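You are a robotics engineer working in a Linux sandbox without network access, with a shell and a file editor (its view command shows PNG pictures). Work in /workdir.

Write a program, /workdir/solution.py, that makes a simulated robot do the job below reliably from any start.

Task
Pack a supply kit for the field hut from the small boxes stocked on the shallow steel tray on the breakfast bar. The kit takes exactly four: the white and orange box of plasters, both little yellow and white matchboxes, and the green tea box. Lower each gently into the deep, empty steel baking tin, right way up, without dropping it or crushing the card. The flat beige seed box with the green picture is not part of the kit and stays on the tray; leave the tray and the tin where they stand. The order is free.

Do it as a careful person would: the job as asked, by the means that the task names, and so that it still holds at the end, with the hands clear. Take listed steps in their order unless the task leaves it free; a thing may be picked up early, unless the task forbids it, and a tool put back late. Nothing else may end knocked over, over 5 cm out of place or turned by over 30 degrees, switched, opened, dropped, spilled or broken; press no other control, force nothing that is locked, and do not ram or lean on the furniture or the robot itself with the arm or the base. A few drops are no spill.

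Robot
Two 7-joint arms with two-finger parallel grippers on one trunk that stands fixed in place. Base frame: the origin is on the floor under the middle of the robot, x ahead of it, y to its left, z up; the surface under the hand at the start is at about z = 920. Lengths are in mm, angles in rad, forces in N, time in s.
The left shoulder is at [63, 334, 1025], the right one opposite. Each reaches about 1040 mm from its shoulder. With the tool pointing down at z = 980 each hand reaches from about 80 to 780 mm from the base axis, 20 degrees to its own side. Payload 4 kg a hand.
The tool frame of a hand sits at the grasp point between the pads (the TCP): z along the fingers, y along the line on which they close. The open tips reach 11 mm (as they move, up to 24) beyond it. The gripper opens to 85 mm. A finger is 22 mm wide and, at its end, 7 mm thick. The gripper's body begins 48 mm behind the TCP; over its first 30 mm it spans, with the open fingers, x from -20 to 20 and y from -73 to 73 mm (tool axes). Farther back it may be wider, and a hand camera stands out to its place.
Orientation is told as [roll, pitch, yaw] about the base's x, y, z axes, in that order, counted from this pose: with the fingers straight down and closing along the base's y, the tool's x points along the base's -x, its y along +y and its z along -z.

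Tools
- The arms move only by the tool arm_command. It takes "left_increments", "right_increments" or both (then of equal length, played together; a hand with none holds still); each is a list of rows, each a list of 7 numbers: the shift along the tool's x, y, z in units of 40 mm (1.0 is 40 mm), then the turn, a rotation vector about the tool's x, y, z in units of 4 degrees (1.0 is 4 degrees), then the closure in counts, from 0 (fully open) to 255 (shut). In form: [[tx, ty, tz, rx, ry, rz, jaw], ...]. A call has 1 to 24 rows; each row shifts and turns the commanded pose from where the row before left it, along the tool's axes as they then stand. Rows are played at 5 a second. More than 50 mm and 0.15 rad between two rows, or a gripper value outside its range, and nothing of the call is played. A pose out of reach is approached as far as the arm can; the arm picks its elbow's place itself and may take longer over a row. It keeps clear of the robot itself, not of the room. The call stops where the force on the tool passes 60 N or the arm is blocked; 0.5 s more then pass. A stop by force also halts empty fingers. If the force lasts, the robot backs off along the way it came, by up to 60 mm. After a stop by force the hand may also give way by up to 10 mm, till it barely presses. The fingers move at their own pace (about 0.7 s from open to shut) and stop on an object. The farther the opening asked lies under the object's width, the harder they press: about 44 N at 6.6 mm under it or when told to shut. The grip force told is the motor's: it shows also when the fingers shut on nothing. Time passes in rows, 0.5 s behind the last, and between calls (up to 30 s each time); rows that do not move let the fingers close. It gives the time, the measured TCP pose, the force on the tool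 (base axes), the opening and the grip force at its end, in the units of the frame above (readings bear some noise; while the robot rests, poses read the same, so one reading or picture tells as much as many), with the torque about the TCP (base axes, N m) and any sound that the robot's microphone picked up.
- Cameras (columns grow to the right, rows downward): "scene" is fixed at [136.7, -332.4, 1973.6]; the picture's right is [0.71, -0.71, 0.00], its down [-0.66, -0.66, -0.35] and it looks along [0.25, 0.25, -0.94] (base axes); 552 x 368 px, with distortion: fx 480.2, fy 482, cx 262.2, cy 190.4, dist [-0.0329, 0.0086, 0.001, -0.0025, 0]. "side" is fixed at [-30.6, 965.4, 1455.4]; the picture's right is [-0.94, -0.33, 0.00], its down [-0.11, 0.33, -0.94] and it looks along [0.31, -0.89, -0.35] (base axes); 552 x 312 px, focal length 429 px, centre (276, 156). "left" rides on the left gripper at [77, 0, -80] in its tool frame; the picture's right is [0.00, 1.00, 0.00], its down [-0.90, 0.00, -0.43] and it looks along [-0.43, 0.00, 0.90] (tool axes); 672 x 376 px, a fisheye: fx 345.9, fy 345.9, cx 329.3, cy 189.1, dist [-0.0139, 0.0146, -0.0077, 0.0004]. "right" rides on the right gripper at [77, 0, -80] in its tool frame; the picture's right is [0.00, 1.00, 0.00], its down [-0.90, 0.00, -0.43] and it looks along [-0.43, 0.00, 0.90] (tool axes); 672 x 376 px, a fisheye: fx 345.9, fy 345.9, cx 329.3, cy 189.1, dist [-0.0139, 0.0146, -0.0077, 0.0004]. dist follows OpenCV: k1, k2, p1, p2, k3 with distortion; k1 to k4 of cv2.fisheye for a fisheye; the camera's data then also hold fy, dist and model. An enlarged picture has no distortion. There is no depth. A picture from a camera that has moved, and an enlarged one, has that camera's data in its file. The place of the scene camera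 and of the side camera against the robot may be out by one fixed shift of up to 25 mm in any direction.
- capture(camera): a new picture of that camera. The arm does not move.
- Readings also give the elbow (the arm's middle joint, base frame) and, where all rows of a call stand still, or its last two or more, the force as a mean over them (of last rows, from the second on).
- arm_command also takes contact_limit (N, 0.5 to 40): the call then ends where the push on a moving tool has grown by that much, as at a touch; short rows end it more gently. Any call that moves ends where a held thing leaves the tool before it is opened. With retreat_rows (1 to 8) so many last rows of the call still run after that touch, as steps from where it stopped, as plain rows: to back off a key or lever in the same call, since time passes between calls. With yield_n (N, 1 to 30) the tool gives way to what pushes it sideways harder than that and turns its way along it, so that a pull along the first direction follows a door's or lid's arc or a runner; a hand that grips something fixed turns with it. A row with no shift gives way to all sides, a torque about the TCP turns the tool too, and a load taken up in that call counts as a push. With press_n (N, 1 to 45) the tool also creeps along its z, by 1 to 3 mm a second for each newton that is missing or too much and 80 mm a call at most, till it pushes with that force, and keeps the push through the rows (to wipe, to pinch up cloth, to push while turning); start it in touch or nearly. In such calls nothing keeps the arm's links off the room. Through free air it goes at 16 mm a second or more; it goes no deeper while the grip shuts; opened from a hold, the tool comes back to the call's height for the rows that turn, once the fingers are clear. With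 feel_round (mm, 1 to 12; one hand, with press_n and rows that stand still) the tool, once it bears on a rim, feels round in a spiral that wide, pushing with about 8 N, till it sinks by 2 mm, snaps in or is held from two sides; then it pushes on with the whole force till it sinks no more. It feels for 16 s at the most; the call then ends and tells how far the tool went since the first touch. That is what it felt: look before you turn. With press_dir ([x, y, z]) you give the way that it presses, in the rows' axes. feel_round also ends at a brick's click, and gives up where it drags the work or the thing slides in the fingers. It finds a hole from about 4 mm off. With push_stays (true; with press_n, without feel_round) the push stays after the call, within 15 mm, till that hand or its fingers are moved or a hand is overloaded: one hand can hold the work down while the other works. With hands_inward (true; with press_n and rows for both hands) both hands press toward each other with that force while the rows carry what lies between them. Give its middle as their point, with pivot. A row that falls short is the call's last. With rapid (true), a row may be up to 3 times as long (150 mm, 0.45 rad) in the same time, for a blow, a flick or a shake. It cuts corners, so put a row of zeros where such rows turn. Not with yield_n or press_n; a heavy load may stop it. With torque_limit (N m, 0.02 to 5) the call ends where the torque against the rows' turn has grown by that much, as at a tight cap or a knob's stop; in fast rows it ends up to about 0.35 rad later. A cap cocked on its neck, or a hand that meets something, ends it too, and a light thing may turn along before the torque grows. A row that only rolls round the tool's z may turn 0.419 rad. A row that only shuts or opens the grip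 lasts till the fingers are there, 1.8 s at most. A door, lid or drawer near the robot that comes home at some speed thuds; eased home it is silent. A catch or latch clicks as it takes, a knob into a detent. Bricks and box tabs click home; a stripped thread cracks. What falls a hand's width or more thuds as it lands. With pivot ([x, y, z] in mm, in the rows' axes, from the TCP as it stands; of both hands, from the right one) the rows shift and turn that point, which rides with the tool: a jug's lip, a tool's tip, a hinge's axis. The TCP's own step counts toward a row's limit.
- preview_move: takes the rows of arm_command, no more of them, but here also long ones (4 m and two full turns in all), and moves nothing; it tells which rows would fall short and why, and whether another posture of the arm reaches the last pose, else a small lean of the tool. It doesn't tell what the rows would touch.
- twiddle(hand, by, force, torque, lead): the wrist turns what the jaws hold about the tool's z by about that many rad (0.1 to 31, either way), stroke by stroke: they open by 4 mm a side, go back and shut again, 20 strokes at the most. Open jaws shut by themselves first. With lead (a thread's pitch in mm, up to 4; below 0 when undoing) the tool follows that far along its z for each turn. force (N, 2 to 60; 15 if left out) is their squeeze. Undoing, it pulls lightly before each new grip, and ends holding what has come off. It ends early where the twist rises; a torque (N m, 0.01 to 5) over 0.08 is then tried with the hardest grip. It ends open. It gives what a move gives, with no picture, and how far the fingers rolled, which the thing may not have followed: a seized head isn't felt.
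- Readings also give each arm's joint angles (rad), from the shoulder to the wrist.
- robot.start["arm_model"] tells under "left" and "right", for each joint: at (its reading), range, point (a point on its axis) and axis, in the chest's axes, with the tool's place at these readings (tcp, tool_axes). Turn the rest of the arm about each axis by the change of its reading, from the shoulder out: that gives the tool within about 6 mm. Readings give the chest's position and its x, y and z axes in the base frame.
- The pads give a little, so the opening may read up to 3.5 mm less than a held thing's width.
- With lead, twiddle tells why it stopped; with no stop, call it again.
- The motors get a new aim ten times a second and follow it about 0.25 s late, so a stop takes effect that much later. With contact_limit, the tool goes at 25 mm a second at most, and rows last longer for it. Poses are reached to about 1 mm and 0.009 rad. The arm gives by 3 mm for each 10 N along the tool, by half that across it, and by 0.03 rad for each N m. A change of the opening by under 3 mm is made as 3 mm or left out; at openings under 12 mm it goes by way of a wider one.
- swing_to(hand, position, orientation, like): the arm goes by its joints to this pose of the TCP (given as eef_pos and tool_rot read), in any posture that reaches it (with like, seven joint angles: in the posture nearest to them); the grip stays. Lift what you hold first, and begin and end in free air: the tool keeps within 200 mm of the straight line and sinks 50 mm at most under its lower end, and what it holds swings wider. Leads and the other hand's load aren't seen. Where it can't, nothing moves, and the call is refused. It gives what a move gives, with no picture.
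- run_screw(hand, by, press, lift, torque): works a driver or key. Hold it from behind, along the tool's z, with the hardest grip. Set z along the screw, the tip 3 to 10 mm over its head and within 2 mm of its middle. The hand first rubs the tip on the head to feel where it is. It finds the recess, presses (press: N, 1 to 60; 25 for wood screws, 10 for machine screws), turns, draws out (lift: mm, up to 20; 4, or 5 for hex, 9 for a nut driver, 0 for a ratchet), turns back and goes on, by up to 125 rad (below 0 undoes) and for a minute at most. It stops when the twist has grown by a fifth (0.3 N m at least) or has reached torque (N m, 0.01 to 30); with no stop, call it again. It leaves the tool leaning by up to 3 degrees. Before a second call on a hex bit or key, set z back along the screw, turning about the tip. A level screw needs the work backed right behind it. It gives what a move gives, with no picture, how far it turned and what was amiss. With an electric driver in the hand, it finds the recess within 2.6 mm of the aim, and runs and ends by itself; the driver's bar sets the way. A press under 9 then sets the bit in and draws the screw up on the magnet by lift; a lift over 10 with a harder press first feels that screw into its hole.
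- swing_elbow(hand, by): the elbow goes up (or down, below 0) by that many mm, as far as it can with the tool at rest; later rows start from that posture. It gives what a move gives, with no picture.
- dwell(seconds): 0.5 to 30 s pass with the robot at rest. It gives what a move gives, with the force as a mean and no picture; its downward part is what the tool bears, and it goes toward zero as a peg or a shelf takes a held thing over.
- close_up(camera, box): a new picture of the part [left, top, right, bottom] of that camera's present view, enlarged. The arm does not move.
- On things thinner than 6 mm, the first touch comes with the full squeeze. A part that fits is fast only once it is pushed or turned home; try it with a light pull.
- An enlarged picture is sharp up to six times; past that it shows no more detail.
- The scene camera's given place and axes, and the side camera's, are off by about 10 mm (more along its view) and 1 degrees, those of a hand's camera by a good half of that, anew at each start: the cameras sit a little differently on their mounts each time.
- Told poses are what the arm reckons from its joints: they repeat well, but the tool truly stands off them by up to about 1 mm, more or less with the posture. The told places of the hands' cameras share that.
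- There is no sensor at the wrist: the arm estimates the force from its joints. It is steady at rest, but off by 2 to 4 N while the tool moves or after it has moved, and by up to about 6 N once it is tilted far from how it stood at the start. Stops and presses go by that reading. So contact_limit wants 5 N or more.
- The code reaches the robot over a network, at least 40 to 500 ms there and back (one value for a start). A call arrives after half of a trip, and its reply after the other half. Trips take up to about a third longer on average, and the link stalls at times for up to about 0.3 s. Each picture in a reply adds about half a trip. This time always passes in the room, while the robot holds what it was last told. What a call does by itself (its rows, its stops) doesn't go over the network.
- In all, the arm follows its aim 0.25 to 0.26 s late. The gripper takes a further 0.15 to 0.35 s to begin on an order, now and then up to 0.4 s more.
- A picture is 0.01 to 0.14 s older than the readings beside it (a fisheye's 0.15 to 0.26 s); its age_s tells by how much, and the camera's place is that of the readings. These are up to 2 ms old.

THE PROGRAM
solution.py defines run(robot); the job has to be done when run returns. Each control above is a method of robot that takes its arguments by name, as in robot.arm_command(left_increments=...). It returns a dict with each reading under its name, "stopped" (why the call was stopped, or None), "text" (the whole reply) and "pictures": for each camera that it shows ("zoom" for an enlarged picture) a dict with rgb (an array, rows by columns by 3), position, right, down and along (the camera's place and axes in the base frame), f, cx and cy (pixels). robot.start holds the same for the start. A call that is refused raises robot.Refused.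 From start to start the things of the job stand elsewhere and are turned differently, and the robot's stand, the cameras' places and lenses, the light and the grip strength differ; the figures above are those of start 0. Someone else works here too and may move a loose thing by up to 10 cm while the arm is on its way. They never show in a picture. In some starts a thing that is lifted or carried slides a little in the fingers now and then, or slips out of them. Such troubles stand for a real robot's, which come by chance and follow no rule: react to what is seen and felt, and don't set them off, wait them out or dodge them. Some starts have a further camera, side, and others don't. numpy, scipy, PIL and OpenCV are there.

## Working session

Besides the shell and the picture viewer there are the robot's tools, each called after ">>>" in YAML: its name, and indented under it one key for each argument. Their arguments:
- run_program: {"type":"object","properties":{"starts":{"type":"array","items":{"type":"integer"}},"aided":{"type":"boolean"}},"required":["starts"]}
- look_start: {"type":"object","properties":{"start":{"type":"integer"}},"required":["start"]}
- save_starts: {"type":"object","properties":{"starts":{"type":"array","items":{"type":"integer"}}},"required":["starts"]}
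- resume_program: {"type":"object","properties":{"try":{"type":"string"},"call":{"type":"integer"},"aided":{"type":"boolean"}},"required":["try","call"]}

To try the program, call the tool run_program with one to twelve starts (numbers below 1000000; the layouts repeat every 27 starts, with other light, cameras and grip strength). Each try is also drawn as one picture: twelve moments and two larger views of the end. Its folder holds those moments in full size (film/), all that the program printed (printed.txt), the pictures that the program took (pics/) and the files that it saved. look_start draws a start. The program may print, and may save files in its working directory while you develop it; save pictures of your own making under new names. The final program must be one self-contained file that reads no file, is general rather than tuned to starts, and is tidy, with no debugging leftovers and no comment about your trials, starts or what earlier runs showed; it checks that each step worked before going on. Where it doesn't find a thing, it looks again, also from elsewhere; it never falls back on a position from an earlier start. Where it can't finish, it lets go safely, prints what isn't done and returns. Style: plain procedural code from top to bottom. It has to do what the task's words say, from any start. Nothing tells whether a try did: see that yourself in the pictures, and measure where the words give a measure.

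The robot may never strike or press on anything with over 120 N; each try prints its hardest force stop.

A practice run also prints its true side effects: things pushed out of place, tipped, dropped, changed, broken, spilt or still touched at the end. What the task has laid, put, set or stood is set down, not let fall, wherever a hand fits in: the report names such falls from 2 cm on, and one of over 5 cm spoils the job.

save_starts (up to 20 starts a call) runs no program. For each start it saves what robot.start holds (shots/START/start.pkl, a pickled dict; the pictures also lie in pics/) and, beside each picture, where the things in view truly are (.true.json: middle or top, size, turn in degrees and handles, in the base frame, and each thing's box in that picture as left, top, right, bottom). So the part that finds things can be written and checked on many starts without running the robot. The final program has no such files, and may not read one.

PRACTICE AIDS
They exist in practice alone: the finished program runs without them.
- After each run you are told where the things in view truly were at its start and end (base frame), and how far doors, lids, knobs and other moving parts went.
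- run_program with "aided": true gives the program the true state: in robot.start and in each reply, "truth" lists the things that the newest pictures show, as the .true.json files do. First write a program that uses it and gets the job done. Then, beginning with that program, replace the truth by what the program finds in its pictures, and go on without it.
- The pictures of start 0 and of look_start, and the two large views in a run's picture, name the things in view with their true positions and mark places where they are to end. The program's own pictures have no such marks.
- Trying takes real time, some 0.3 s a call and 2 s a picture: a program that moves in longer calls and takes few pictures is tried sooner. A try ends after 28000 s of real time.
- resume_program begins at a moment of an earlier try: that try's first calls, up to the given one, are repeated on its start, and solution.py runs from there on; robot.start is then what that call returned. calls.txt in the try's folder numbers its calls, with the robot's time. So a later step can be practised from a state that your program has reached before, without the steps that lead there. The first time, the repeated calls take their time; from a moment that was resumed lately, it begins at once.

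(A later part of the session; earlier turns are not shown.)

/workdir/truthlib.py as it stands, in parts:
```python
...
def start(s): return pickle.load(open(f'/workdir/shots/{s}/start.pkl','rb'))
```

```bash
cd /workdir && cat src/e_move.py src/f_main.py src/z_dev.py
```

```text
# ---------------------------------------------------------------- moving

def placed(job):
    """The things whose places are known."""
    return [thing for thing in [*job["pans"].values(), *job["boxes"]] if not thing["lost"]]


def reading(job, hand, name):
    return job["reply"][f"{hand}_{name}"]


def measured_axes(job, hand):
    return Rotation.from_euler("xyz", reading(job, hand, "tool_rot")).as_matrix() @ np.diag([-1.0, 1.0, -1.0])


def measured_pose(job, hand):
    axes = measured_axes(job, hand)
    return np.array([*reading(job, hand, "eef_pos"), np.arctan2(axes[0, 1], -axes[1, 1]),
                     np.arctan2(axes[2, 0], -axes[2, 2])])


def jaw_counts(job, hand):
    return float(np.clip(3 * (FULL_OPENING - job["opening"][hand]), 0, 255))


def rows_through(job, hand, poses):
    """arm_command rows from where the tool stands through these poses."""
    place, axes = np.array(reading(job, hand, "eef_pos")), measured_axes(job, hand)
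    rows = []
    for pose in poses:
        shift, turn = pose[:3] - place, Rotation.from_matrix(axes.T @ tool_axes(pose)).as_rotvec()
        parts = int(max(np.linalg.norm(shift) / 49, np.linalg.norm(turn) / 0.148)) + 1
        for _ in range(parts):
            rows.append([*(shift @ axes / 40 / parts).tolist(), *(np.degrees(turn) / 4 / parts).tolist(),
                         jaw_counts(job, hand)])
            axes = axes @ Rotation.from_rotvec(turn / parts).as_matrix()
        place = pose[:3]
    return rows


def play(job, hand, rows, **options):
    """Play rows; tells why they were stopped, or None."""
    for first in range(0, len(rows), 24):
        job["reply"] = job["robot"].arm_command(**{f"{hand}_increments": rows[first:first + 24]}, **options)
        if job["reply"]["stopped"]:
            return job["reply"]["stopped"]
    return None


def travel(job, hand, waypoints, step=45.0):
    """Go through waypoints, easing in and out of each leg; tells whether the tool got there."""
    for waypoint in waypoints:
        start = measured_pose(job, hand)
        change = np.diff(between(hand, start, waypoint, [0, 1]), axis=0)[0]
        length = max(np.linalg.norm(change[:3]), 320 * np.linalg.norm(change[3:]))
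        if length < 2:
            continue
        speeds = np.minimum(1.0, 1.8 * np.sin(np.linspace(0, np.pi, int(1.25 * length / step) + 5)[1:-1]))
        poses = drawn_in(hand, between(hand, start, waypoint, np.r_[np.cumsum(speeds) / speeds.sum(), 1]))
        if play(job, hand, rows_through(job, hand, poses)):
            return False
        if np.linalg.norm(measured_pose(job, hand)[:3] - poses[-1, :3]) > 12:
            return False
    return True


def feel_down(job, hand, target, step):
    """Lower the tool to target in steps; tells whether a touch ended the way."""
    start = measured_pose(job, hand)
    count = max(1, int(np.ceil(np.linalg.norm(target[:3] - start[:3]) / step)))
    poses = between(hand, start, target, np.arange(1, count + 1) / count)
    return play(job, hand, rows_through(job, hand, poses), contact_limit=5.0) is not None


def set_jaws(job, hand, opening):
    job["opening"][hand] = min(opening, FULL_OPENING)
    play(job, hand, [[0.0] * 6 + [jaw_counts(job, hand)]])


def park_pose(hand):
    return np.array([260.0, 620.0 * SIDE[hand], 1200.0, 0.0, 0.0])


def unwind(job, hand):
    """Swing an empty hand to its parking place, with the elbow up and the wrist in mid range."""
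    here = measured_pose(job, hand)
    travel(job, hand, [at_height(here, max(here[2], CLUTTER_Z + 90))])
    try:
        job["reply"] = job["robot"].swing_to(hand=hand, position=park_pose(hand)[:3].tolist(),
                                             orientation=[0.0, 0.0, np.pi], like=PARK_JOINTS)
    except job["robot"].Refused:
        travel(job, hand, [park_pose(hand)])


def reach(job, hand, pose):
    """Take an empty hand to a pose, clear of all known things; tells whether it got there."""
    waypoints = route(hand, measured_pose(job, hand), pose, hand_points(), placed(job))
    return waypoints is not None and travel(job, hand, waypoints)


def park(job):
    """Take the working hand out of the way."""
    hand, job["working"] = job["working"], None
    if hand and not reach(job, hand, park_pose(hand)):
        unwind(job, hand)


def go(job, hand, pose):
    """Make a hand the working one and take it to a pose, if need be by way of its parking place."""
    if job["working"] != hand:
        park(job)
    job["working"] = hand
    if reach(job, hand, pose):
        return True
    unwind(job, hand)
    return reach(job, hand, pose)


# ---------------------------------------------------------------- looking

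def take_view(job, camera, held=None):
    """A new view from a camera; in a hand's view, its fingers and the held points are marked as hidden."""
    picture = job["robot"].capture(camera=camera)["pictures"][camera]
    if camera not in SIDE:
        return mounted(make_view(picture, np.eye(3)), np.zeros(6))
    axes, opening = measured_axes(job, camera), reading(job, camera, "gripper_width")
    points = gripper_points(opening)
    bodies = [points[(points[:, 2] > -50) & (side * points[:, 1] > opening / 2 - 1)] for side in (-1, 1)]
    bodies += [] if held is None else [held]
    view = mounted(make_view(picture, axes), job["mounts"][camera])
    return covered(view, [body @ axes.T + reading(job, camera, "eef_pos") for body in bodies])


def others_than(job, thing):
    return [other for other in placed(job) if other is not thing]


def other_boxes(job, box):
    return [other for other in others_than(job, box) if other["kind"] not in PANS]


def move_along(job, pan, fit):
    """Shift the boxes in a pan as the pan has been shifted."""
    turn = wrap(2 * (fit["yaw"] - pan["yaw"])) / 2
    for box in job["boxes"]:
        if inside(pan, box):
            x, y, _ = middle(fit) + turn_z(turn) @ (middle(box) - middle(pan))
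            box.update(x=x, y=y, yaw=box["yaw"] + turn)


def update(job, view, wanted):
    """Measure the wanted things in a view and check on the rest; tells whether anything has moved."""
    moved = False
    for thing in [*job["pans"].values(), *job["boxes"]]:
        is_wanted = any(thing is other for other in wanted)
        refit, leeway = (refit_pan, PAN_PLAY) if thing["kind"] in PANS else (refit_box, BOX_PLAY)
        fit = refit(view, thing, others_than(job, thing), is_wanted)
        thing["seen"] = fit is not None
        if fit is None:
            continue
        gone = thing["lost"] or displacement(fit, thing) > leeway or (fit["rest"] != thing["rest"]).any()
        if gone and thing["kind"] in PANS:
            move_along(job, thing, fit)
        if gone or is_wanted and fit["in_sight"] > GOOD_SIGHT:
            thing.update(fit, lost=False, seen=True)
        moved |= gone
    return moved


def view_of(job, hand, spot, distance, twist, slant=0.0):
    """Go and get a hand's view of a spot; None if the hand can't get there."""
    pose = look_pose(hand, spot, distance, twist, slant)
    job["opening"][hand] = FULL_OPENING
    return take_view(job, hand) if pose is not None and go(job, hand, pose) else None


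def hands(job):
    return sorted(SIDE, key=lambda hand: hand != job["working"])


def look_for(job, thing, distance):
    """Look at a thing's last place from one side after another until it is seen."""
    for hand in hands(job):
        for twist in TWISTS:
            view = view_of(job, hand, middle(thing), distance, twist)
            if view:
                update(job, view, [thing])
                if thing["seen"]:
                    return True
    return False


def find(job, box):
    """Find a box however it lies: near its last place, else on the tray or in the tin."""
    box.update(lost=True, seen=False)
    for start in (box, *job["pans"].values()):
        guess = dict(box, x=start["x"], y=start["y"])
        for hand in hands(job):
            views = [view_of(job, hand, middle(guess), 320, twist, slant) for twist, slant in SIDE_LOOKS]
            views = [view for view in views if view]
            fit = search_fallen(views, guess, placed(job)) if views else None
            if fit and convincing(fit):
                box.update(fit, lost=False, seen=True)
                return True
    return False


def find_pans(job):
    """Find the tray and the tin with the scene camera, or else from high over the bar."""
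    job["pans"] = search_pans(take_view(job, "scene"))
    for hand, x, y in (("right", 560, -250), ("left", 560, 200), ("right", 480, -20), ("left", 680, 0)):
        if len(job["pans"]) < len(PANS):
            view = view_of(job, hand, np.array([x, y, BAR_Z]), 480, 0.0)
            job["pans"] = {**(search_pans(view) if view else {}), **job["pans"]}
    return len(job["pans"]) == len(PANS)


def calibrate(job, hand):
    """Find how a hand's camera sits on its mount by looking at the boxes on the tray from several poses."""
    tray, views, sightings = job["pans"]["tray"], [], []
    for along, distance, twist in CALIBRATION_LOOKS:
        view = view_of(job, hand, middle(tray) + turn_z(tray["yaw"]) @ [along, 0, 0], distance, twist)
        if view is None:
            continue
        views.append(view)
        for box in job["boxes"]:
            fit = refit_box(view, box, others_than(job, box), True)
            if fit:
                box.update(fit, lost=False)
                sightings += [(view, fit)] * (box["kind"] != "plasters")
    for _ in range(2):
        mount = mount_from(sightings)
        if mount is None:
            return False
        sightings = [(mounted(view, mount), refined(mounted(view, mount), seen_anew(view, box, mount), [], 1))
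                     for view, box in sightings]
    job["mounts"][hand] = mount
    for view in views:
        update(job, mounted(view, mount), job["boxes"] + [tray] * (view is views[0]))
    return True


# ---------------------------------------------------------------- packing

def is_packed(job, box):
    return not box["lost"] and inside(job["pans"]["tin"], box) and turns_to_go(box) == 0


def holding(job, hand):
    return reading(job, hand, "grasp_force") > 1.5


def hover_over(pose, box):
    return at_height(pose, max(pose[2], box["foot"] + extent(box)[2] + HOVER))


def stand_off(job, pose):
    """A pose farther back along the fingers, from which the hand camera sees more."""
    pose = pose - np.r_[90 * tool_axes(pose)[:, 2], 0, 0]
    while clearance(from_tool(pose, hand_points()), placed(job)) < 15:
        pose = pose + 10 * UP
    return pose


def withdraw(job, hand, box, opening):
    """Open the jaws and rise clear of a box."""
    set_jaws(job, hand, opening)
    hover = hover_over(measured_pose(job, hand), box)
    travel(job, hand, [hover], 25)
    travel(job, hand, [stand_off(job, hover)])


def take(job, box, plan):
    """Close the jaws on a box, looking at it on the way; gives the plan as carried out, or None."""
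    hand = plan["hand"]
    job["opening"][hand] = plan["opening"]
    for near in (False, True):
        hover = hover_over(plan["pose"], box)
        if not (travel(job, hand, [hover]) if near else go(job, hand, stand_off(job, hover))):
            return None
        update(job, take_view(job, hand), [box])
        plan = followed(plan, box, other_boxes(job, box), job["pans"]) if box["seen"] else None
        if plan is None:
            return None
    travel(job, hand, [hover_over(plan["pose"], box)])
    feel_down(job, hand, plan["pose"], 5)
    fit = refined(take_view(job, hand), box, others_than(job, box), 2)
    in_place = fit["in_sight"] < 0.5 or fit["colour"] > 0.75 * EVIDENCE[box["kind"]][1] and apart(fit, box) < 15
    if in_place and measured_pose(job, hand)[2] < plan["pose"][2] + 4:
        for squeeze in (SQUEEZE, SQUEEZE + 3):
            set_jaws(job, hand, plan["width"] - squeeze)
            if reading(job, hand, "grasp_force") > 4:
                break
        if holding(job, hand) and abs(reading(job, hand, "gripper_width") - plan["width"]) < 6:
            return plan
    withdraw(job, hand, box, plan["opening"])
    box["seen"] = False
    return None


def lower(job, hand, place):
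    """Lower a held box till it touches; tells how far over place that was."""
    feel_down(job, hand, place + SET_DOWN_GAP / 2 * UP, 5)
    for _ in range(2):
        feel_down(job, hand, place - 8 * UP, 2)
        height = measured_pose(job, hand)[2] - place[2]
        if height < 2.5 or not holding(job, hand):
            break
    return height


def deliver(job, box, plan):
    """Carry a held box to its pan and lower it there; stops early if it slips out of the jaws."""
    hand, blocked, last_height = plan["hand"], [], np.inf
    targets = [plan["target"]] * 4 + ["tray"] * 2
    while targets:
        target = targets.pop(0)
        here, others = measured_pose(job, hand), other_boxes(job, box) + blocked
        found = best_place(plan, here, plan["place"][4], target, others, job["pans"])
        if found is None:
            continue
        up, across, _ = carry_route(plan, here, found[0], others + list(job["pans"].values()))
        arrived = travel(job, hand, [up], 25) and holding(job, hand) and travel(job, hand, [across], 35)
        if not holding(job, hand):
            return
        if not arrived or update(job, take_view(job, hand, held_points(plan)), []):
            continue
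        if target == "tin" and not (job["pans"]["tin"]["seen"] or job["tin_checked"]):
            targets = ["tray"] * 2  # An empty hand sees better where the tin has gone.
            continue
        height = lower(job, hand, found[0])
        if height < 14 or abs(height - last_height) < 3 or not holding(job, hand):
            return
        blocked, last_height = blocked + [carried(plan["box"], plan["pose"], found[0])], height
        travel(job, hand, [across], 25)
    way_back = carry_route(plan, measured_pose(job, hand), plan["pose"], placed(job))
    travel(job, hand, (way_back or [])[:2], 25)
    lower(job, hand, plan["pose"] if way_back else at_height(measured_pose(job, hand), plan["pose"][2]))


def move_box(job, box):
    """Make one move with a box and see where it has ended."""
    plan = plan_box(box, other_boxes(job, box), job["pans"])
    plan = plan and take(job, box, plan)
    if plan:
        hand = plan["hand"]
        box["lost"] = True
        deliver(job, box, plan)
        kept = holding(job, hand)
        box.update(carried(plan["box"], plan["pose"], measured_pose(job, hand)), foot=PAN_FLOOR_Z)
        withdraw(job, hand, box, plan["width"] + RELEASE)
        if kept:
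            update(job, take_view(job, hand), [box])
        else:
            find(job, box)
    if not (box["lost"] or box["seen"] or look_for(job, box, 300)):
        find(job, box)
    if plan:
        job["tin_checked"] = not job["pans"]["tin"]["seen"] and look_for(job, job["pans"]["tin"], 340)


def all_in_place(job):
    """Look over the tin once more; tells whether the whole kit stands in it."""
    kit = [box for box in job["boxes"] if box["kind"] in KIT]
    look_for(job, job["pans"]["tin"], 340)
    for box in [box for box in kit if not box["seen"]]:
        if not look_for(job, box, 300):
            find(job, box)
    return all(is_packed(job, box) for box in kit)


def pack(job):
    """Do the job; tells what is left undone, or None."""
    for hand in SIDE:
        unwind(job, hand)
    if not find_pans(job):
        return "the tray and the tin were not both found, so nothing is packed"
    tray, tin = job["pans"]["tray"], job["pans"]["tin"]
    job["boxes"] = [dict(make_thing(kind, tray["x"], tray["y"], 0.0, PAN_FLOOR_Z), lost=True)
                    for kind in ("tea", "plasters", "matches", "matches", "seed")]
    for hand in SIDE:
        if not (calibrate(job, hand) or calibrate(job, hand)):
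            return f"the {hand} hand's camera did not make out the boxes on the tray, so nothing is packed"
    if not look_for(job, tin, 340):
        return "the hand cameras did not make out the tin, so nothing is packed"
    for box in job["boxes"]:
        box["tries"] = 0
        if box["lost"]:
            find(job, box)

    kit = [box for box in job["boxes"] if box["kind"] in KIT]
    for _ in range(MOST_TRIES * len(kit)):
        left = [box for box in kit if not is_packed(job, box)]
        if not left and all_in_place(job):
            return None
        left = [box for box in kit if not is_packed(job, box) and box["tries"] < MOST_TRIES]
        if not left:
            break
        box = min(left, key=lambda box: (box["lost"], box["tries"] // 4, KIT.index(box["kind"]), apart(box, tin)))
        box["tries"] += 4 if box["lost"] else 1
        if not box["lost"] or find(job, box):
            move_box(job, box)
    names = [box["kind"] for box in kit if not is_packed(job, box)]
    return "not standing in the tin: " + ", ".join(names) if names else None


def run(robot):
    job = {"robot": robot, "reply": robot.start, "working": None, "tin_checked": False, "pans": {}, "boxes": [],
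           "opening": dict.fromkeys(SIDE, FULL_OPENING), "mounts": dict.fromkeys(SIDE, np.zeros(6))}
    undone = pack(job)
    park(job)
    print("Not done: " + undone if undone else "The kit is packed.")


import pickle, time, traceback
import builtins
np.set_printoptions(suppress=True, precision=2, linewidth=160)
_log = []
_NAMES={'box of plasters':'plasters','mountain tea box':'tea','matches box':'matches','okra seed box':'seed','coffee tray':'tray','baking tin':'tin'}
_S = {'truth': [], 'spy': None, 'worst': {}}
def _l(*a): _log.append(' '.join(str(x) for x in a))
def _short(t):
    s = f"{t['kind'][:4]} {t['x']:.1f},{t['y']:.1f},{np.degrees(wrap(t['yaw'])):.0f}" + (f" tip{turns_to_go(t)}" if turns_to_go(t) else '') + (' LOST' if t['lost'] else '')
    if 'score' in t: s += f" s{t['score']:.0f} v{t['in_sight']:.2f} c{t['colour']:.2f} o{t['outline']:.2f}"
    T = [u for u in _S['truth'] if _NAMES.get(u['name']) == t['kind'] and 'yaw' in u]
    if T: s += ' ERR %.1f' % min(np.hypot(u['centre'][0] - t['x'], u['centre'][1] - t['y']) for u in T)
    return s
def _hook(name, after):
    f = globals()[name]
    def g(*a, **k):
        r = f(*a, **k); after(r, *a); return r
    globals()[name] = g
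def _upd(r, job, view, wanted):
    for t in [*job['pans'].values(), *job['boxes']]:
        w = any(t is u for u in wanted); old = t.get('_old'); t['_old'] = (t['x'], t['y'])
        if w or old != t['_old']: _l('      ', 'want' if w else 'CHANGED', 'seen' if t['seen'] else 'UNSEEN', _short(t))
    if r: _l('       MOVED')
_hook('update', _upd)
_hook('mount_from', lambda r, s: _l('MOUNT', len(s), None if r is None else (r[:3], np.degrees(r[3:]))))
_hook('search_pans', lambda r, v: _l('PANS', [_short(t) for t in r.values()]))
_hook('plan_box', lambda p, b, *a: _l('PLAN', _short(b), p and (p['hand'], p['target'], p['pose'], p['place'], p['width'], p['opening'], round(p['cost'], 1))))
_hook('take', lambda p, *a: _l('TAKE', 'ok' if p else 'FAILED'))
_hook('lower', lambda h, *a: _l('LOWER %.1f' % h))
_hook('find', lambda r, job, b: _l('FIND', r, _short(b)))
_hook('unwind', lambda r, job, h: _l('UNWIND', h))
_hook('reach', lambda r, job, h, p: r or _l('REACH FAILED', h, p))
_main = run
class _Spy:
    def __init__(s, robot):
        s.r = robot; s.start = robot.start; s.n = 0; s.seen = {}; s.last = robot.start; s.views = []; s.t0 = time.time(); s.Refused = robot.Refused
        s.note(robot.start)
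    def note(s, r):
        groups = {}
        for t in r.get('truth', []) or []:
            if 'yaw' in t and 'van' not in t['name']: groups.setdefault(t['name'], []).append(t)
        for name, ts in groups.items():
            old = s.seen.setdefault(name, [])
            for t in ts:
                key = (tuple(t['centre']), t['yaw'], t['tilt'])
                if old and key not in old: _l('      T', name[:8], t['centre'], t['yaw'], t['tilt'])
            s.seen[name] = (old + [(tuple(t['centre']), t['yaw'], t['tilt']) for t in ts])[-(4 if 'match' in name else 1):]
    def __getattr__(s, name):
        def call(**k):
            if 'tamper' in globals(): k = tamper(s, name, k)
            r = getattr(s.r, name)(**k); s.n += 1
            if name in ('capture', 'close_up'):
                _l(f'   #{s.n} {name} {k["camera"]}'); _S['truth'] = r.get('truth') or []
                s.views.append(dict(n=s.n, cam=k['camera'], pic=list(r['pictures'].values())[0], truth=r.get('truth'),
                                    reply={a: b for a, b in s.last.items() if a.startswith(('left_', 'right_'))}))
            elif name != 'preview_move':
                s.last = r
                h = k.get('hand') or [a for a in k if a.endswith('increments')][0].split('_')[0]
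                extra = {a: b for a, b in r.items() if not a.startswith(('left_', 'right_', 'chest', 'text', 'truth', 'pictures', 'clock', 'stopped', 'left joints', 'right joints'))}
                _l(f"   #{s.n} {r['clock']} {h[0]} n={len(k.get(h + '_increments', []))} {r[h + '_eef_pos']} F{r[h + '_contact_force']} w{r[h + '_gripper_width']} g{r[h + '_grasp_force']} {(r['stopped'] or '')[:110]} {extra or ''}")
            s.note(r)
            return r
        return call
def run(robot):
    spy = _Spy(robot)
    try:
        _main(spy)
    except Exception:
        _l(traceback.format_exc()); builtins.print(traceback.format_exc()[-600:])
    _l('real time %.0f cpu %.0f' % (time.time() - spy.t0, time.process_time()))
    open('log.txt', 'w').write('\n'.join(_log) + '\n')
    pickle.dump(spy.views, open('views.pkl', 'wb'))
```

```bash
cd /workdir && ls runs | tail -20; cat logsum.py; cat build.sh; grep -n "" runs/010_start5/log.txt | sed -n '150,260p' | cut -c1-260
```

```text
007_start40
007_start41
007_start44
007_start48
007_start49
007_start52
008_start0
008_start30
009_start0
009_start11
009_start22
009_start30
009_start48
009_start49
010_start1
010_start10
010_start13
010_start4
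010_start5
010_start8
import sys,glob,re,numpy as np
for d in sorted(glob.glob(f'runs/{sys.argv[1]}_start*')):
    L=open(d+'/log.txt').read().split('\n');out=[];started=False;errs=[]
    for l in L:
        s=l.strip()
        if s.startswith('PLAN'):
            started=True;m=re.search(r"\('(\w+)', '(\w+)'.*\(([\d.]+)\)\)$",s)
            out.append(f"\n    {s.split()[1]}{' '+re.search(r'tip.',s).group(0) if ' tip' in s else ''}:{m.group(1)[0]}>{m.group(2)} c{m.group(3)}" if m else f"\n    {s.split()[1]}:NONE")
        elif s.startswith('MOUNT') and 'None' in s: out.append('MOUNT-NONE')
        elif s.startswith('UNWIND') and len(out)+started>0: out.append('UNWIND')
        elif s.startswith('REACH'): out.append('REACHFAIL')
        elif not started: continue
        elif s.startswith('TAKE F'): out.append('TAKEFAIL')
        elif s.startswith('LOWER'): out.append('L'+s.split()[1])
        elif s.startswith('FIND'): out.append('['+s+']')
        elif s.startswith('MOVED'): out.append('MOVED')
        elif s.startswith(('want','CHANGED')):
            e=re.search(r'ERR ([\d.]+)',s);e=float(e.group(1)) if e else -1;w=s.split()
            if w[0]=='CHANGED' or w[1]=='UNSEEN' or e>3: out.append(f"({w[0][0]}{'' if w[1]=='seen' else '-UNSEEN'} {w[2]} e{e})")
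            else: out.append(f'{e}')
        elif s.startswith(('T baking','T coffee','T okra')): out.append('<<'+s+'>>')
        elif s.startswith('T ') and int(s.split()[-1])>3: out.append('tilt'+s.split()[-1])
        elif 'stopped' in s and 'changed by as much' not in s: out.append('STOP:'+s[s.index('stopped'):][:70])
        elif s.startswith('Traceback'): out.append('CRASH')
    print(d[5:],L[-2],' '.join(out))
#!/bin/bash
cd /workdir/src && cat a_head.py b_geom.py c_see.py d_plan.py e_move.py f_main.py "$@" > ../solution.py && cd .. && python3 -c "import solution" && wc -l solution.py
150:   #65 capture right
151:       want seen matc 686.4,-234.6,86 s651 v1.00 c0.98 o0.75 ERR 0.7
152:PLAN tea 641.8,-0.4,-90 s2444 v1.00 c0.83 o0.66 ERR 0.5 ('right', 'tin', array([641.76,  -0.91, 978.83,   7.85,   0.26]), array([ 600.76, -275.48,  978.83,    7.78,    0.26]), np.float64(60.0), np.float64(84.0), np.float64(1.7))
153:   #66 191.4 r n=10 [626.1, -30.8, 1124.4] F[-2.2, 1.4, 1.8] w84.2 g0.0  
154:   #67 capture right
155:       want seen tea 641.8,-0.4,-90 s2960 v1.00 c0.87 o0.78 ERR 0.5
156:   #68 194.1 r n=6 [641.5, -0.0, 1039.6] F[-1.3, 1.3, -1.2] w84.6 g0.1  
157:   #69 capture right
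158:       want seen tea 642.0,-0.4,-90 s3086 v1.00 c0.90 o0.77 ERR 0.4
159:   #70 198.2 r n=13 [641.5, -1.7, 978.1] F[-3.6, 1.1, 1.2] w84.2 g0.1  
160:   #71 capture right
161:   #72 200.1 r n=1 [641.6, -1.6, 979.0] F[-3.9, 1.1, 1.1] w59.3 g12.6  
162:TAKE ok
163:   #73 202.3 r n=7 [641.1, -1.1, 1048.6] F[-2.6, 1.6, -0.9] w59.3 g12.2  
164:      T mountain [641.0, 1.0, 1029.0] -90.0 0
165:DROPPED
166:   #74 208.9 r n=1 [600.9, -276.0, 1049.0] F[-1.2, 2.1, 0.4] w56.6 g0.0  
167:      T mountain [597.0, -274.0, 959.0] -95.0 0
168:   #75 210.1 r n=1 [600.9, -276.0, 1049.0] F[-1.2, 1.9, 0.4] w72.5 g0.0  
169:   #76 211.9 r n=6 [598.3, -299.1, 1136.3] F[-2.9, 1.7, -0.6] w72.5 g0.3  
170:   #77 214.1 r n=8 [577.8, -419.8, 1131.5] F[-0.7, 1.9, -1.4] w85.0 g0.1  
171:   #78 capture right
172:   #79 218.5 r n=15 [471.7, -289.0, 1144.1] F[-0.2, 1.1, 0.4] w85.0 g0.0  
173:   #80 capture right
174:   #81 221.1 r n=9 [600.6, -275.4, 1184.5] F[-2.6, 0.0, 0.8] w85.0 g0.0  
175:   #82 capture right
176:   #83 225.3 r n=17 [549.4, -138.9, 1131.2] F[-1.9, -1.7, -1.0] w85.0 g0.0  
177:   #84 capture right
178:FIND True tea 597.2,-274.5,-95 s14033 v1.00 c0.85 o0.69 ERR 0.5
179:   #85 239.6 r n=16 [572.1, -290.5, 1188.2] F[-2.6, 0.9, 1.2] w85.0 g0.0  
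180:   #86 capture right
181:       want seen tin 611.8,-287.5,176 s11624 v0.78 c0.99 o0.79 ERR 0.6
182:       CHANGED seen tea 597.2,-274.5,-95 s14033 v1.00 c0.85 o0.69 ERR 0.5
183:PLAN plas 642.5,178.6,-90 s335 v1.00 c0.62 o0.58 ERR 1.5 ('right', 'tin', array([ 642.39,  167.64, 1027.64,    7.85,    0.61]), array([ 711.73, -339.79, 1027.64,    7.52,    0.61]), np.float64(26.0), np.float64(50.0), np.float64(1.2))
184:   #87 244.8 r n=17 [626.1, 107.9, 1146.0] F[-1.7, 0.7, 1.7] w50.3 g0.1  
185:   #88 capture right
186:       want seen plas 641.5,179.6,-90 s320 v1.00 c0.56 o0.77 ERR 0.7
187:   #89 247.5 r n=6 [638.0, 166.9, 1073.7] F[-2.8, 4.0, 0.0] w50.3 g0.1  
188:   #90 capture right
189:       want seen plas 642.0,179.3,-91 s262 v1.00 c0.76 o0.66 ERR 0.7
190:   #91 249.9 r n=4 [639.8, 168.0, 1074.3] F[-3.2, 2.5, 0.6] w50.3 g0.0  
191:   #92 252.5 r n=10 [641.2, 169.1, 1027.5] F[-2.4, 1.2, 0.7] w50.3 g0.1  
192:   #93 capture right
193:   #94 254.5 r n=1 [641.4, 168.8, 1027.9] F[-2.3, 1.3, 0.6] w25.7 g16.9  
194:      T box of p [642.0, 180.0, 977.0] -91.0 0
195:TAKE ok
196:   #95 256.7 r n=7 [631.3, 161.7, 1097.1] F[-3.7, 2.0, 0.9] w25.7 g16.3  
197:      T box of p [631.0, 173.0, 1046.0] -91.0 1
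198:   #96 261.4 r n=22 [705.2, -301.2, 1097.0] F[-3.6, 1.7, 0.6] w25.7 g16.3  {'right hand out of reach, approached as far as the arm can': 'row 19 (row 19: joint 1, 6 at its end (1 is at the shoulder); short by 17.0 mm and 0.0 rad)'}
199:      T box of p [709.0, -291.0, 1046.0] -108.0 0
200:   #97 262.4 r n=5 [705.7, -304.5, 1096.0] F[-3.4, 2.0, 0.5] w25.7 g16.8  {'right hand out of reach, approached as far as the arm can': 'row 1 (row 1: joint 1, 6 at its end (1 is at the shoulder); short by 6.0 mm and 0.0 rad)'}
201:      T box of p [709.0, -294.0, 1045.0] -108.0 0
202:   #98 263.3 r n=5 [705.3, -308.0, 1094.1] F[-3.3, 2.0, 0.6] w25.7 g16.5  {'right hand out of reach, approached as far as the arm can': 'row 1 (row 1: joint 1, 6 at its end (1 is at the shoulder); short by 6.0 mm and 0.0 rad)'}
203:      T box of p [709.0, -298.0, 1043.0] -108.0 0
204:   #99 264.2 r n=5 [705.6, -311.9, 1092.3] F[-3.1, 2.5, 0.6] w25.7 g16.5  {'right hand out of reach, approached as far as the arm can': 'row 1 (row 1: joint 1, 6 at its end (1 is at the shoulder); short by 5.0 mm and 0.0 rad)'}
205:      T box of p [710.0, -302.0, 1041.0] -108.0 1
206:   #100 265.2 r n=5 [704.5, -310.6, 1094.5] F[-1.9, 2.1, 0.9] w25.7 g16.1  {'right hand out of reach, approached as far as the arm can': 'row 1 (row 1: joint 1, 6 at its end (1 is at the shoulder); short by 6.0 mm and 0.017 rad)'}
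207:      T box of p [709.0, -301.0, 1043.0] -109.0 1
208:   #101 266.2 r n=5 [703.6, -309.9, 1097.5] F[-2.1, 2.0, 1.9] w25.7 g16.5  {'right hand out of reach, approached as far as the arm can': 'row 1 (row 1: joint 1, 6 at its end (1 is at the shoulder); short by 5.0 mm and 0.017 rad)'}
209:      T box of p [708.0, -300.0, 1046.0] -109.0 1
210:   #102 271.6 r n=24 [634.2, 149.7, 1098.0] F[-2.1, 0.0, 0.0] w25.7 g16.7  
211:      T box of p [634.0, 161.0, 1047.0] -91.0 0
212:   #103 272.8 r n=3 [632.0, 162.7, 1097.7] F[-1.9, 0.3, -0.9] w25.7 g16.0  
213:      T box of p [632.0, 174.0, 1046.0] -91.0 0
214:   #104 275.8 r n=12 [641.9, 168.3, 1041.6] F[-0.9, 2.2, -0.2] w25.7 g16.5  
215:      T box of p [642.0, 180.0, 990.0] -90.0 0
216:   #105 278.4 r n=11 [641.1, 168.5, 1028.0] F[-1.2, 1.9, 1.9] w25.7 g16.7 stopped in row 10 (right hand): the force on the tool changed by as much as was asked; the commanded pose now  
217:      T box of p [641.0, 180.0, 977.0] -90.0 0
218:LOWER 0.4
219:   #106 279.6 r n=1 [641.1, 168.5, 1028.0] F[-1.3, 1.6, 1.0] w37.4 g0.0  
220:      T box of p [641.0, 180.0, 976.0] -90.0 0
221:   #107 281.3 r n=6 [640.5, 167.8, 1073.6] F[-1.9, 1.5, 0.5] w37.4 g0.1  
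222:   #108 283.1 r n=6 [625.3, 110.4, 1148.3] F[-2.8, 1.5, -0.2] w37.4 g0.0  
223:   #109 capture right
224:       want seen plas 641.2,179.9,89 s291 v1.00 c0.59 o0.72 ERR 0.3
225:   #110 288.0 r n=17 [572.6, -290.9, 1186.3] F[0.0, 0.7, 0.6] w85.0 g0.0  
226:   #111 capture right
227:       want seen tin 612.0,-287.2,176 s11259 v0.76 c0.99 o0.78 ERR 0.2
228:PLAN plas 641.2,179.9,89 s291 v1.00 c0.59 o0.72 ERR 0.3 ('right', 'tin', array([ 641.1 ,  168.91, 1027.64,    1.56,    0.61]), array([ 712.07, -339.38, 1027.64,    7.52,    0.61]), np.float64(26.0), np.float64(50.0), np.float64(1.2))
229:   #112 293.2 r n=17 [624.9, 109.4, 1147.9] F[-3.2, 2.0, 0.4] w50.3 g0.1  
230:   #113 capture right
231:       want seen plas 640.5,180.1,89 s325 v1.00 c0.66 o0.74 ERR 0.5
232:   #114 295.9 r n=6 [638.5, 168.4, 1072.9] F[-2.4, 2.2, 0.3] w50.3 g0.1  
233:   #115 capture right
234:       want seen plas 641.2,178.6,89 s238 v1.00 c0.76 o0.63 ERR 1.4
235:   #116 298.2 r n=4 [641.0, 167.3, 1074.8] F[-1.1, 2.7, 0.4] w50.3 g0.0  
236:   #117 301.0 r n=10 [641.3, 167.7, 1026.8] F[-3.5, 1.0, -0.2] w50.3 g0.0  
237:   #118 capture right
238:   #119 303.0 r n=1 [640.8, 168.2, 1026.7] F[-4.2, 0.0, 0.4] w25.7 g16.2  
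239:      T box of p [641.0, 180.0, 977.0] -90.0 0
240:TAKE ok
241:   #120 305.1 r n=7 [630.5, 162.1, 1097.1] F[-2.0, 1.5, -1.4] w25.7 g16.2  
242:      T box of p [631.0, 174.0, 1047.0] -90.0 0
243:   #121 309.9 r n=22 [704.0, -305.4, 1095.8] F[-2.2, 3.0, 1.2] w25.7 g16.6  {'right hand out of reach, approached as far as the arm can': 'row 19 (row 19: joint 1, 6 at its end (1 is at the shoulder); short by 12.0 mm and 0.0 rad)'}
244:      T box of p [708.0, -294.0, 1046.0] -108.0 0
245:   #122 310.9 r n=5 [704.6, -310.0, 1093.5] F[-1.8, 2.7, 0.2] w25.7 g16.2  {'right hand out of reach, approached as far as the arm can': 'row 1 (row 1: joint 1, 6 at its end (1 is at the shoulder); short by 6.0 mm and 0.0 rad)'}
246:      T box of p [709.0, -299.0, 1044.0] -108.0 1
247:   #123 311.8 r n=5 [703.6, -311.0, 1093.2] F[-2.0, 2.6, 0.0] w25.7 g16.0  {'right hand out of reach, approached as far as the arm can': 'row 1 (row 1: joint 1, 6 at its end (1 is at the shoulder); short by 6.0 mm and 0.017 rad)'}
248:      T box of p [708.0, -300.0, 1043.0] -108.0 1
249:   #124 312.7 r n=5 [704.0, -313.3, 1091.9] F[-1.9, 2.8, 0.0] w25.7 g16.6  {'right hand out of reach, approached as far as the arm can': 'row 1 (row 1: joint 1, 6 at its end (1 is at the shoulder); short by 6.0 mm and 0.017 rad)'}
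250:      T box of p [708.0, -302.0, 1042.0] -108.0 1
251:   #125 313.7 r n=5 [702.8, -311.6, 1094.1] F[-2.2, 3.0, -0.6] w25.7 g16.2  {'right hand out of reach, approached as far as the arm can': 'row 1 (row 1: joint 1, 6 at its end (1 is at the shoulder); short by 6.0 mm and 0.017 rad)'}
252:      T box of p [707.0, -301.0, 1044.0] -108.0 1
253:   #126 314.7 r n=5 [702.4, -310.9, 1098.3] F[-2.2, 2.1, -0.3] w25.7 g16.2  {'right hand out of reach, approached as far as the arm can': 'row 1 (row 1: joint 1, 6 at its end (1 is at the shoulder); short by 5.0 mm and 0.017 rad)'}
254:      T box of p [707.0, -300.0, 1048.0] -109.0 1
255:   #127 320.1 r n=24 [633.1, 148.9, 1094.5] F[-3.2, 1.7, -0.4] w25.7 g16.7  
256:      T box of p [633.0, 160.0, 1044.0] -91.0 1
257:   #128 321.3 r n=3 [631.8, 161.6, 1093.5] F[-3.3, 1.5, 0.6] w25.7 g16.6  
258:      T box of p [632.0, 173.0, 1043.0] -91.0 0
259:   #129 324.1 r n=11 [640.1, 168.0, 1042.0] F[-3.1, 2.2, 0.1] w25.7 g15.9  
260:      T box of p [640.0, 180.0, 992.0] -90.0 0
```

```bash
cd /workdir && python3 -c "
import pickle,numpy as np
np.set_printoptions(suppress=True,precision=3,linewidth=160)
s=pickle.load(open('shots/5/start.pkl','rb'))
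for h in ('left','right'):
    m=s['arm_model'][h]
    print(m)
V=pickle.load(open('runs/010_start5/views.pkl','rb'))
for v in V:
    r=v['reply']
    print(v['n'],r['right_eef_pos'],r['right_tool_rot'],r['right_joint angles'],r['right_elbow'])
" | cut -c1-1800 | head -60; ls runs/010_start5; sed -n 90,100p runs/010_start5/calls.txt | cut -c1-300
```

```text
{'at': [-0.58975, 0.08325, 0.14539, 1.40394, -0.0103, 1.65702, -2.40559], 'range': [[-3.05433, 3.05433], [-2.19911, 2.19911], [-3.05433, 3.05433], [0.03491, 2.53073], [-3.05433, 3.05433], [-2.04204, 2.04204], [-3.05433, 3.05433]], 'point': [[60.0, 330.0, -128.4], [57.0, 334.5, 0.0], [68.0, 349.5, 209.7], [86.8, 354.5, 419.2], [245.3, 488.8, 436.7], [323.9, 559.4, 445.7], [323.6, 559.3, 278.2]], 'axis': [[0.0, 0.0, -1.0], [-0.5562, 0.831, 0.0], [0.0691, 0.0462, 0.9965], [-0.6703, 0.742, 0.012], [0.7401, 0.6672, 0.0844], [-0.6697, 0.7426, 0.0017], [-0.0024, 0.0002, -1.0]], 'slides': [False, False, False, False, False, False, False], 'tcp': [323.2, 559.3, 136.2], 'tool_axes': [[-1.0, 0.0022, 0.0024], [0.0022, 1.0, 0.0001], [-0.0024, 0.0002, -1.0]]}
{'at': [-0.16179, 0.19914, -0.65363, 1.30952, 0.12147, 1.6722, 2.67123], 'range': [[-3.05433, 3.05433], [-2.19911, 2.19911], [-3.05433, 3.05433], [0.03491, 2.53073], [-3.05433, 3.05433], [-2.04204, 2.04204], [-3.05433, 3.05433]], 'point': [[60.0, -330.0, -128.4], [59.1, -335.3, 0.0], [99.2, -348.3, 206.2], [137.3, -349.4, 413.2], [319.3, -249.9, 435.1], [413.2, -202.0, 445.8], [413.1, -201.9, 278.4]], 'axis': [[0.0, 0.0, 1.0], [0.1611, 0.9869, 0.0], [-0.1953, 0.0319, -0.9802], [-0.4604, 0.8795, 0.1203], [-0.887, -0.4505, -0.1014], [-0.4528, 0.8916, -0.0003], [-0.0003, 0.0001, 1.0]], 'slides': [False, False, False, False, False, False, False], 'tcp': [413.2, -201.9, 136.3], 'tool_axes':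 [[-1.0, 0.0005, -0.0003], [0.0005, 1.0, -0.0001], [0.0003, -0.0001, -1.0]]}
3 [260.4, -619.8, 1200.2] [0.0, -0.002, -3.142] [-0.885, 0.106, 0.099, 1.251, -0.01, 1.785, 0.983] [84.0, -367.9, 1442.9]
6 [260.4, -619.9, 1200.2] [0.0, -0.002, -3.14] [-0.885, 0.106, 0.099, 1.251, -0.01, 1.785, 0.984] [84.0, -367.9, 1442.9]
9 [260.3, -619.9, 1200.2] [0.0, -0.002, -3.14] [-0.885, 0.106, 0.099, 1.251, -0.01, 1.785, 0.984] [84.0, -367.9, 1442.9]
11 [260.4, -619.9, 1200.2] [0.0, -0.002, -3.14] [-0.885, 0.106, 0.099, 1.251, -0.01, 1.785, 0.984] [84.0, -367.9, 1442.9]
14 [260.3, -619.9, 1200.2] [0.0, -0.002, -3.14] [-0.885, 0.106, 0.099, 1.251, -0.01, 1.785, 0.984] [84.0, -367.9, 1442.9]
17 [260.3, -619.9, 1200.2] [0.0, -0.002, -3.14] [-0.885, 0.106, 0.099, 1.251, -0.01, 1.785, 0.984] [84.0, -367.9, 1442.9]
21 [544.0, 43.0, 1207.8] [0.0, 0.349, -2.485] [0.412, 0.59, -0.686, 0.672, 0.457, 1.618, -0.182] [274.1, -244.1, 1377.1]
23 [610.5, 51.2, 1115.2] [0.005, 0.525, -1.368] [0.216, 0.969, -1.016, 0.398, 0.36, 1.702, 1.073] [397.8, -264.0, 1267.1]
25 [583.3, -20.9, 1093.3] [0.0, 0.262, -1.775] [0.091, 0.749, -0.909, 0.855, 0.422, 1.524, 0.618] [342.0, -311.9, 1337.2]
27 [534.9, 144.7, 1087.7] [0.004, 0.347, 3.086] [0.812, 0.812, -0.363, 0.588, 0.571, 1.597, -1.037] [273.0, -113.1, 1315.9]
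29 [555.6, 39.2, 1132.7] [-0.005, 0.264, 2.678] [0.674, 0.768, -0.349, 0.496, 0.515, 1.815, -1.236] [291.2, -153.0, 1329.0]
32 [566.8, -277.8, 1188.3] [0.005, 0.262, -3.042] [-0.218, 0.332, -0.518, 1.079, 0.208, 1.511, -0.141] [189.0, -364.9, 1424.0]
35 [541.0, 77.9, 1075.1] [-0.002, 0.002, 3.138] [0.637, 0.935, -0.435, 0.318, 0.368, 1.911, -0.782] [333.9, -134.0, 1276.9]
37 [542.0, 79.5, 985.0] [-0.002, 0.002, 3.138] [0.55, 0.899, -0.487, 0.724, 0.375, 1.578, -0.869] [342.0, -164.1, 1288.9]
39 [541.7, 79.8, 947.0] [-0.002, 0.002, 3.136] [0.536, 0.911, -0.478, 0.824, 0.375, 1.471, -0.887] [347.0, -166.2, 1284.9]
43 [671.4, -302.9, 1045.6] [-0.004, 0.003, 3.074] [-0.106, 0.829, -0.492, 0.661, 0.358, 1.7, -0.258] [366.1, -369.0, 1311.1]
49 [669.9, -302.6, 1074.4] [0.002, -0.003, 3.067] [-0.066, 0.841, -0.443, 0.525, 0.335, 1.815, -0.232] [370.8, -357.1, 1307.2]
51 [542.6, 152.2, 1072.8] [0.0, 0.26, -1.571] [0.557, 0.946, -0.775, 0.419, 0.468, 1.674, 0.677] [351.0, -157.1, 1274.1]
53 [542.9, 176.3, 985.1] [0.004, 0.267, -1.571] [0.506, 0.991, -0.798, 0.67, 0.496, 1.415, 0.607] [369.1, -167.1, 1259.0]
55 [541.9, 174.9, 952.6] [-0.005, 0.263, -1.576] [0.485, 1.007, -0.791, 0.754, 0.494, 1.335, 0.593] [375.9, -172.0, 1253.0]
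59 [685.0, -239.9, 1051.2] [-0.002, 0.265, -1.644] [-0.202, 0.923, -0.866, 0.607, 0.414, 1.684, 1.201] [383.9, -403.9, 1283.0]
65 [684.4, -261.8, 1072.0] [0.002, 0.26, -1.643] [-0.208, 0.918, -0.857, 0.525, 0.419, 1.759, 1.244] [383.0, -405.9, 1284.1]
67 [626.1, -30.8, 1124.4] [-0.003, 0.258, -1.574] [0.276, 0.915, -0.773, 0.278, 0.421, 1.887, 0.988] [379.9, -246.9, 1285.1]
69 [641.5, -0.0, 1039.6] [-0.003, 0.258, -1.574] [0.223, 0.962, -0.831, 0.536, 0.457, 1.628, 0.92] [395.9, -260.9, 1268.9]
71 [641.5, -1.7, 978.1] [0.0, 0.265, -1.574] [0.148, 0.97, -0.829, 0.768, 0.447, 1.422, 0.895] [401.8, -286.0, 1267.0]
78 [577.8, -419.8, 1131.5] [-0.004, 0.785, -1.733] [-0.96, 0.88, -1.166, 0.908, 0.01, 1.667, 1.445] [235.9, -598.1, 1297.9]
80 [471.7, -289.0, 1144.1] [-0.002, 0.7, -3.041] [-2.578, 0.239, -2.714, 1.962, 0.159, 0.698, -0.093] [-30.7, -367.2, 1433.9]
82 [600.6, -275.4, 1184.5] [-0.002, 0.085, -3.044] [-2.854, -0.602, -2.457, 0.639, -0.424, 1.901, 0.225] [287.1, -245.2, 1369.0]
84 [549.4, -138.9, 1131.2] [-0.002, 0.786, 1.932] [-1.988, -0.852, -1.946, 0.916, -0.005, 1.658, -1.401] [176.8, -31.2, 1296.9]
86 [572.1, -290.5, 1188.2] [-0.002, 0.264, -3.065] [-2.646, -0.372, -2.339, 1.061, -0.346, 1.553, 0.274] [191.2, -241.0, 1415.0]
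88 [626.1, 107.9, 1146.0] [-0.005, 0.609, -1.579] [-2.676, -0.913, -2.63, 0.29, -1.018, 1.728, 1.086] [350.9, -164.0, 1279.9]
90 [638.0, 166.9, 1073.7] [0.003, 0.606, -1.573] [-2.592, -1.016, -2.599, 0.312, -1.03, 1.59, 1.1] [357.8, -128.3, 1243.9]
93 [641.2, 169.1, 1027.5] [0.005, 0.611, -1.587] [-2.538, -0.997, -2.574, 0.536, -1.044, 1.463, 1.229] [341.7, -113.9, 1249.9]
109 [625.3, 110.4, 1148.3] [0.0, 0.607, -1.585] [-2.601, -0.965, -1.927, 0.278, -1.669, 1.829, 1.08] [351.8, -137.9, 1258.9]
111 [572.6, -290.9, 1186.3] [-0.004, 0.258, -3.066] [-2.426, -0.689, -1.436, 1.051, -0.955, 1.84, 0.613] [257.8, -143.0, 1346.2]
113 [624.9, 109.4, 1147.9] [0.0, 0.611, -1.578] [-2.611, -0.949, -2.08, 0.286, -1.522, 1.808, 1.098] [350.0, -142.1, 1265.0]
115 [638.5, 168.4, 1072.9] [-0.004, 0.609, -1.586] [-2.538, -1.063, -2.07, 0.3, -1.529, 1.674, 1.098] [357.0, -106.9, 1223.9]
118 [641.3, 167.7, 1026.8] [0.006, 0.611, -1.583] [-2.447, -1.075, -2.044, 0.532, -1.52, 1.607, 1.267] [337.0, -80.0, 1220.0]
134 [626.0, 108.9, 1148.3] [-0.007, 0.614, -1.588] [-2.608, -0.967, -1.927, 0.274, -1.679, 1.833, 1.079] [353.9, -140.0, 1259.0]
136 [572.0, -290.4, 1187.2] [-0.002, 0.262, -3.069] [-2.421, -0.691, -1.424, 1.054, -0.962, 1.843, 0.614] [258.0, -142.0, 1344.9]
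138 [623.4, 109.6, 1147.3] [-0.002, 0.611, -1.581] [-2.597, -0.944, -2.068, 0.312, -1.524, 1.808, 1.108] [347.0, -139.0, 1267.0]
140 [639.7, 168.5, 1073.4] [0.007, 0.607, -1.585] [-2.529, -1.059, -2.056, 0.312, -1.531, 1.669, 1.105] [353.9, -104.9, 1225.9]
142 [640.2, 168.7, 1027.7] [-0.003, 0.611, -1.592] [-2.449, -1.077, -2.039, 0.522, -1.527, 1.614, 1.251] [338.1, -80.0, 1219.1]
158 [626.2, 110.1, 1148.0] [0.0, 0.613, -1.583] [-2.599, -0.963, -1.936, 0.286, -1.662, 1.826, 1.089] [352.1, -137.9, 1260.0]
160 [571.3, -290.2, 1188.8] [0.002, 0.26, -3.061] [-2.421, -0.682, -1.44, 1.047, -0.944, 1.838, 0.611] [256.1, -142.8, 1347.9]
163 [625.6, 108.6, 1148.5] [0.002, 0.613, -1.588] [-2.601, -0.941, -2.079, 0.312, -1.513, 1.801, 1.105] [347.0, -139.9, 1268.0]
165 [641.1, 168.4, 1073.4] [-0.005, 0.604, -1.599] [-2.548, -1.068, -2.075, 0.269, -1.525, 1.672, 1.07] [360.0, -110.1, 1222.2]
168 [640.8, 167.5, 1028.0] [0.0, 0.613, -1.586] [-2.45, -1.073, -2.051, 0.527, -1.517, 1.611, 1.26] [338.1, -80.9, 1219.9]
184 [627.9, 110.4, 1147.7] [0.002, 0.612, -1.59] [-2.599, -0.965, -1.934, 0.286, -1.662, 1.82, 1.086] [351.8, -138.0, 1259.8]
186 [572.8, -291.1, 1187.6] [-0.003, 0.257, -3.065] [-2.431, -0.684, -1.445, 1.044, -0.953, 1.843, 0.609] [257.9, -145.0, 1347.0]
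188 [627.3, 111.2, 1146.1] [0.0, 0.607, -1.597] [-2.602, -0.949, -2.075, 0.295, -1.515, 1.796, 1.086] [349.0, -139.9, 1265.1]
190 [639.6, 168.4, 1074.5] [0.003, 0.614, -1.594] [-2.524, -1.054, -2.066, 0.33, -1.525, 1.663, 1.11] [352.0, -104.8, 1228.2]
192 [640.4, 168.2, 1027.3] [-0.004, 0.607, -1.595] [-2.447, -1.075, -2.046, 0.525, -1.517, 1.611, 1.25] [336.9, -80.0, 1220.2]
208 [627.7, 108.7, 1148.3] [0.002, 0.607, -1.6] [-2.59, -0.962, -1.911, 0.3, -1.669, 1.824, 1.084] [349.0, -135.0, 1260.9]
211 [572.9, -290.3, 1188.1] [0.004, 0.262, -3.065] [-2.424, -0.691, -1.428, 1.045, -0.96, 1.843, 0.613] [258.9, -142.0, 1345.1]
213 [626.2, 110.3, 1147.7] [-0.008, 0.613, -1.602] [-2.608, -0.949, -2.07, 0.293, -1.531, 1.803, 1.08] [349.9, -140.9, 1265.0]
215 [641.3, 166.8, 1074.9] [0.0, 0.609, -1.606] [-2.529, -1.058, -2.054, 0.318, -1.532, 1.667, 1.093] [354.1, -106.0, 1227.0]
217 [641.5, 167.5, 1026.9] [0.0, 0.609, -1.606] [-2.438, -1.073, -2.032, 0.543, -1.524, 1.606, 1.253] [334.9, -78.0, 1221.0]
calls.txt
film
film.png
log.txt
pics
printed.txt
solution.py
views.pkl
90 244.8 s capture
91 247.5 s arm_command
92 247.6 s capture
93 249.9 s arm_command
94 252.5 s arm_command
95 252.6 s capture
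96 254.5 s arm_command
97 256.7 s arm_command
98 261.4 s arm_command
99 262.4 s arm_command
100 263.3 s arm_command
```

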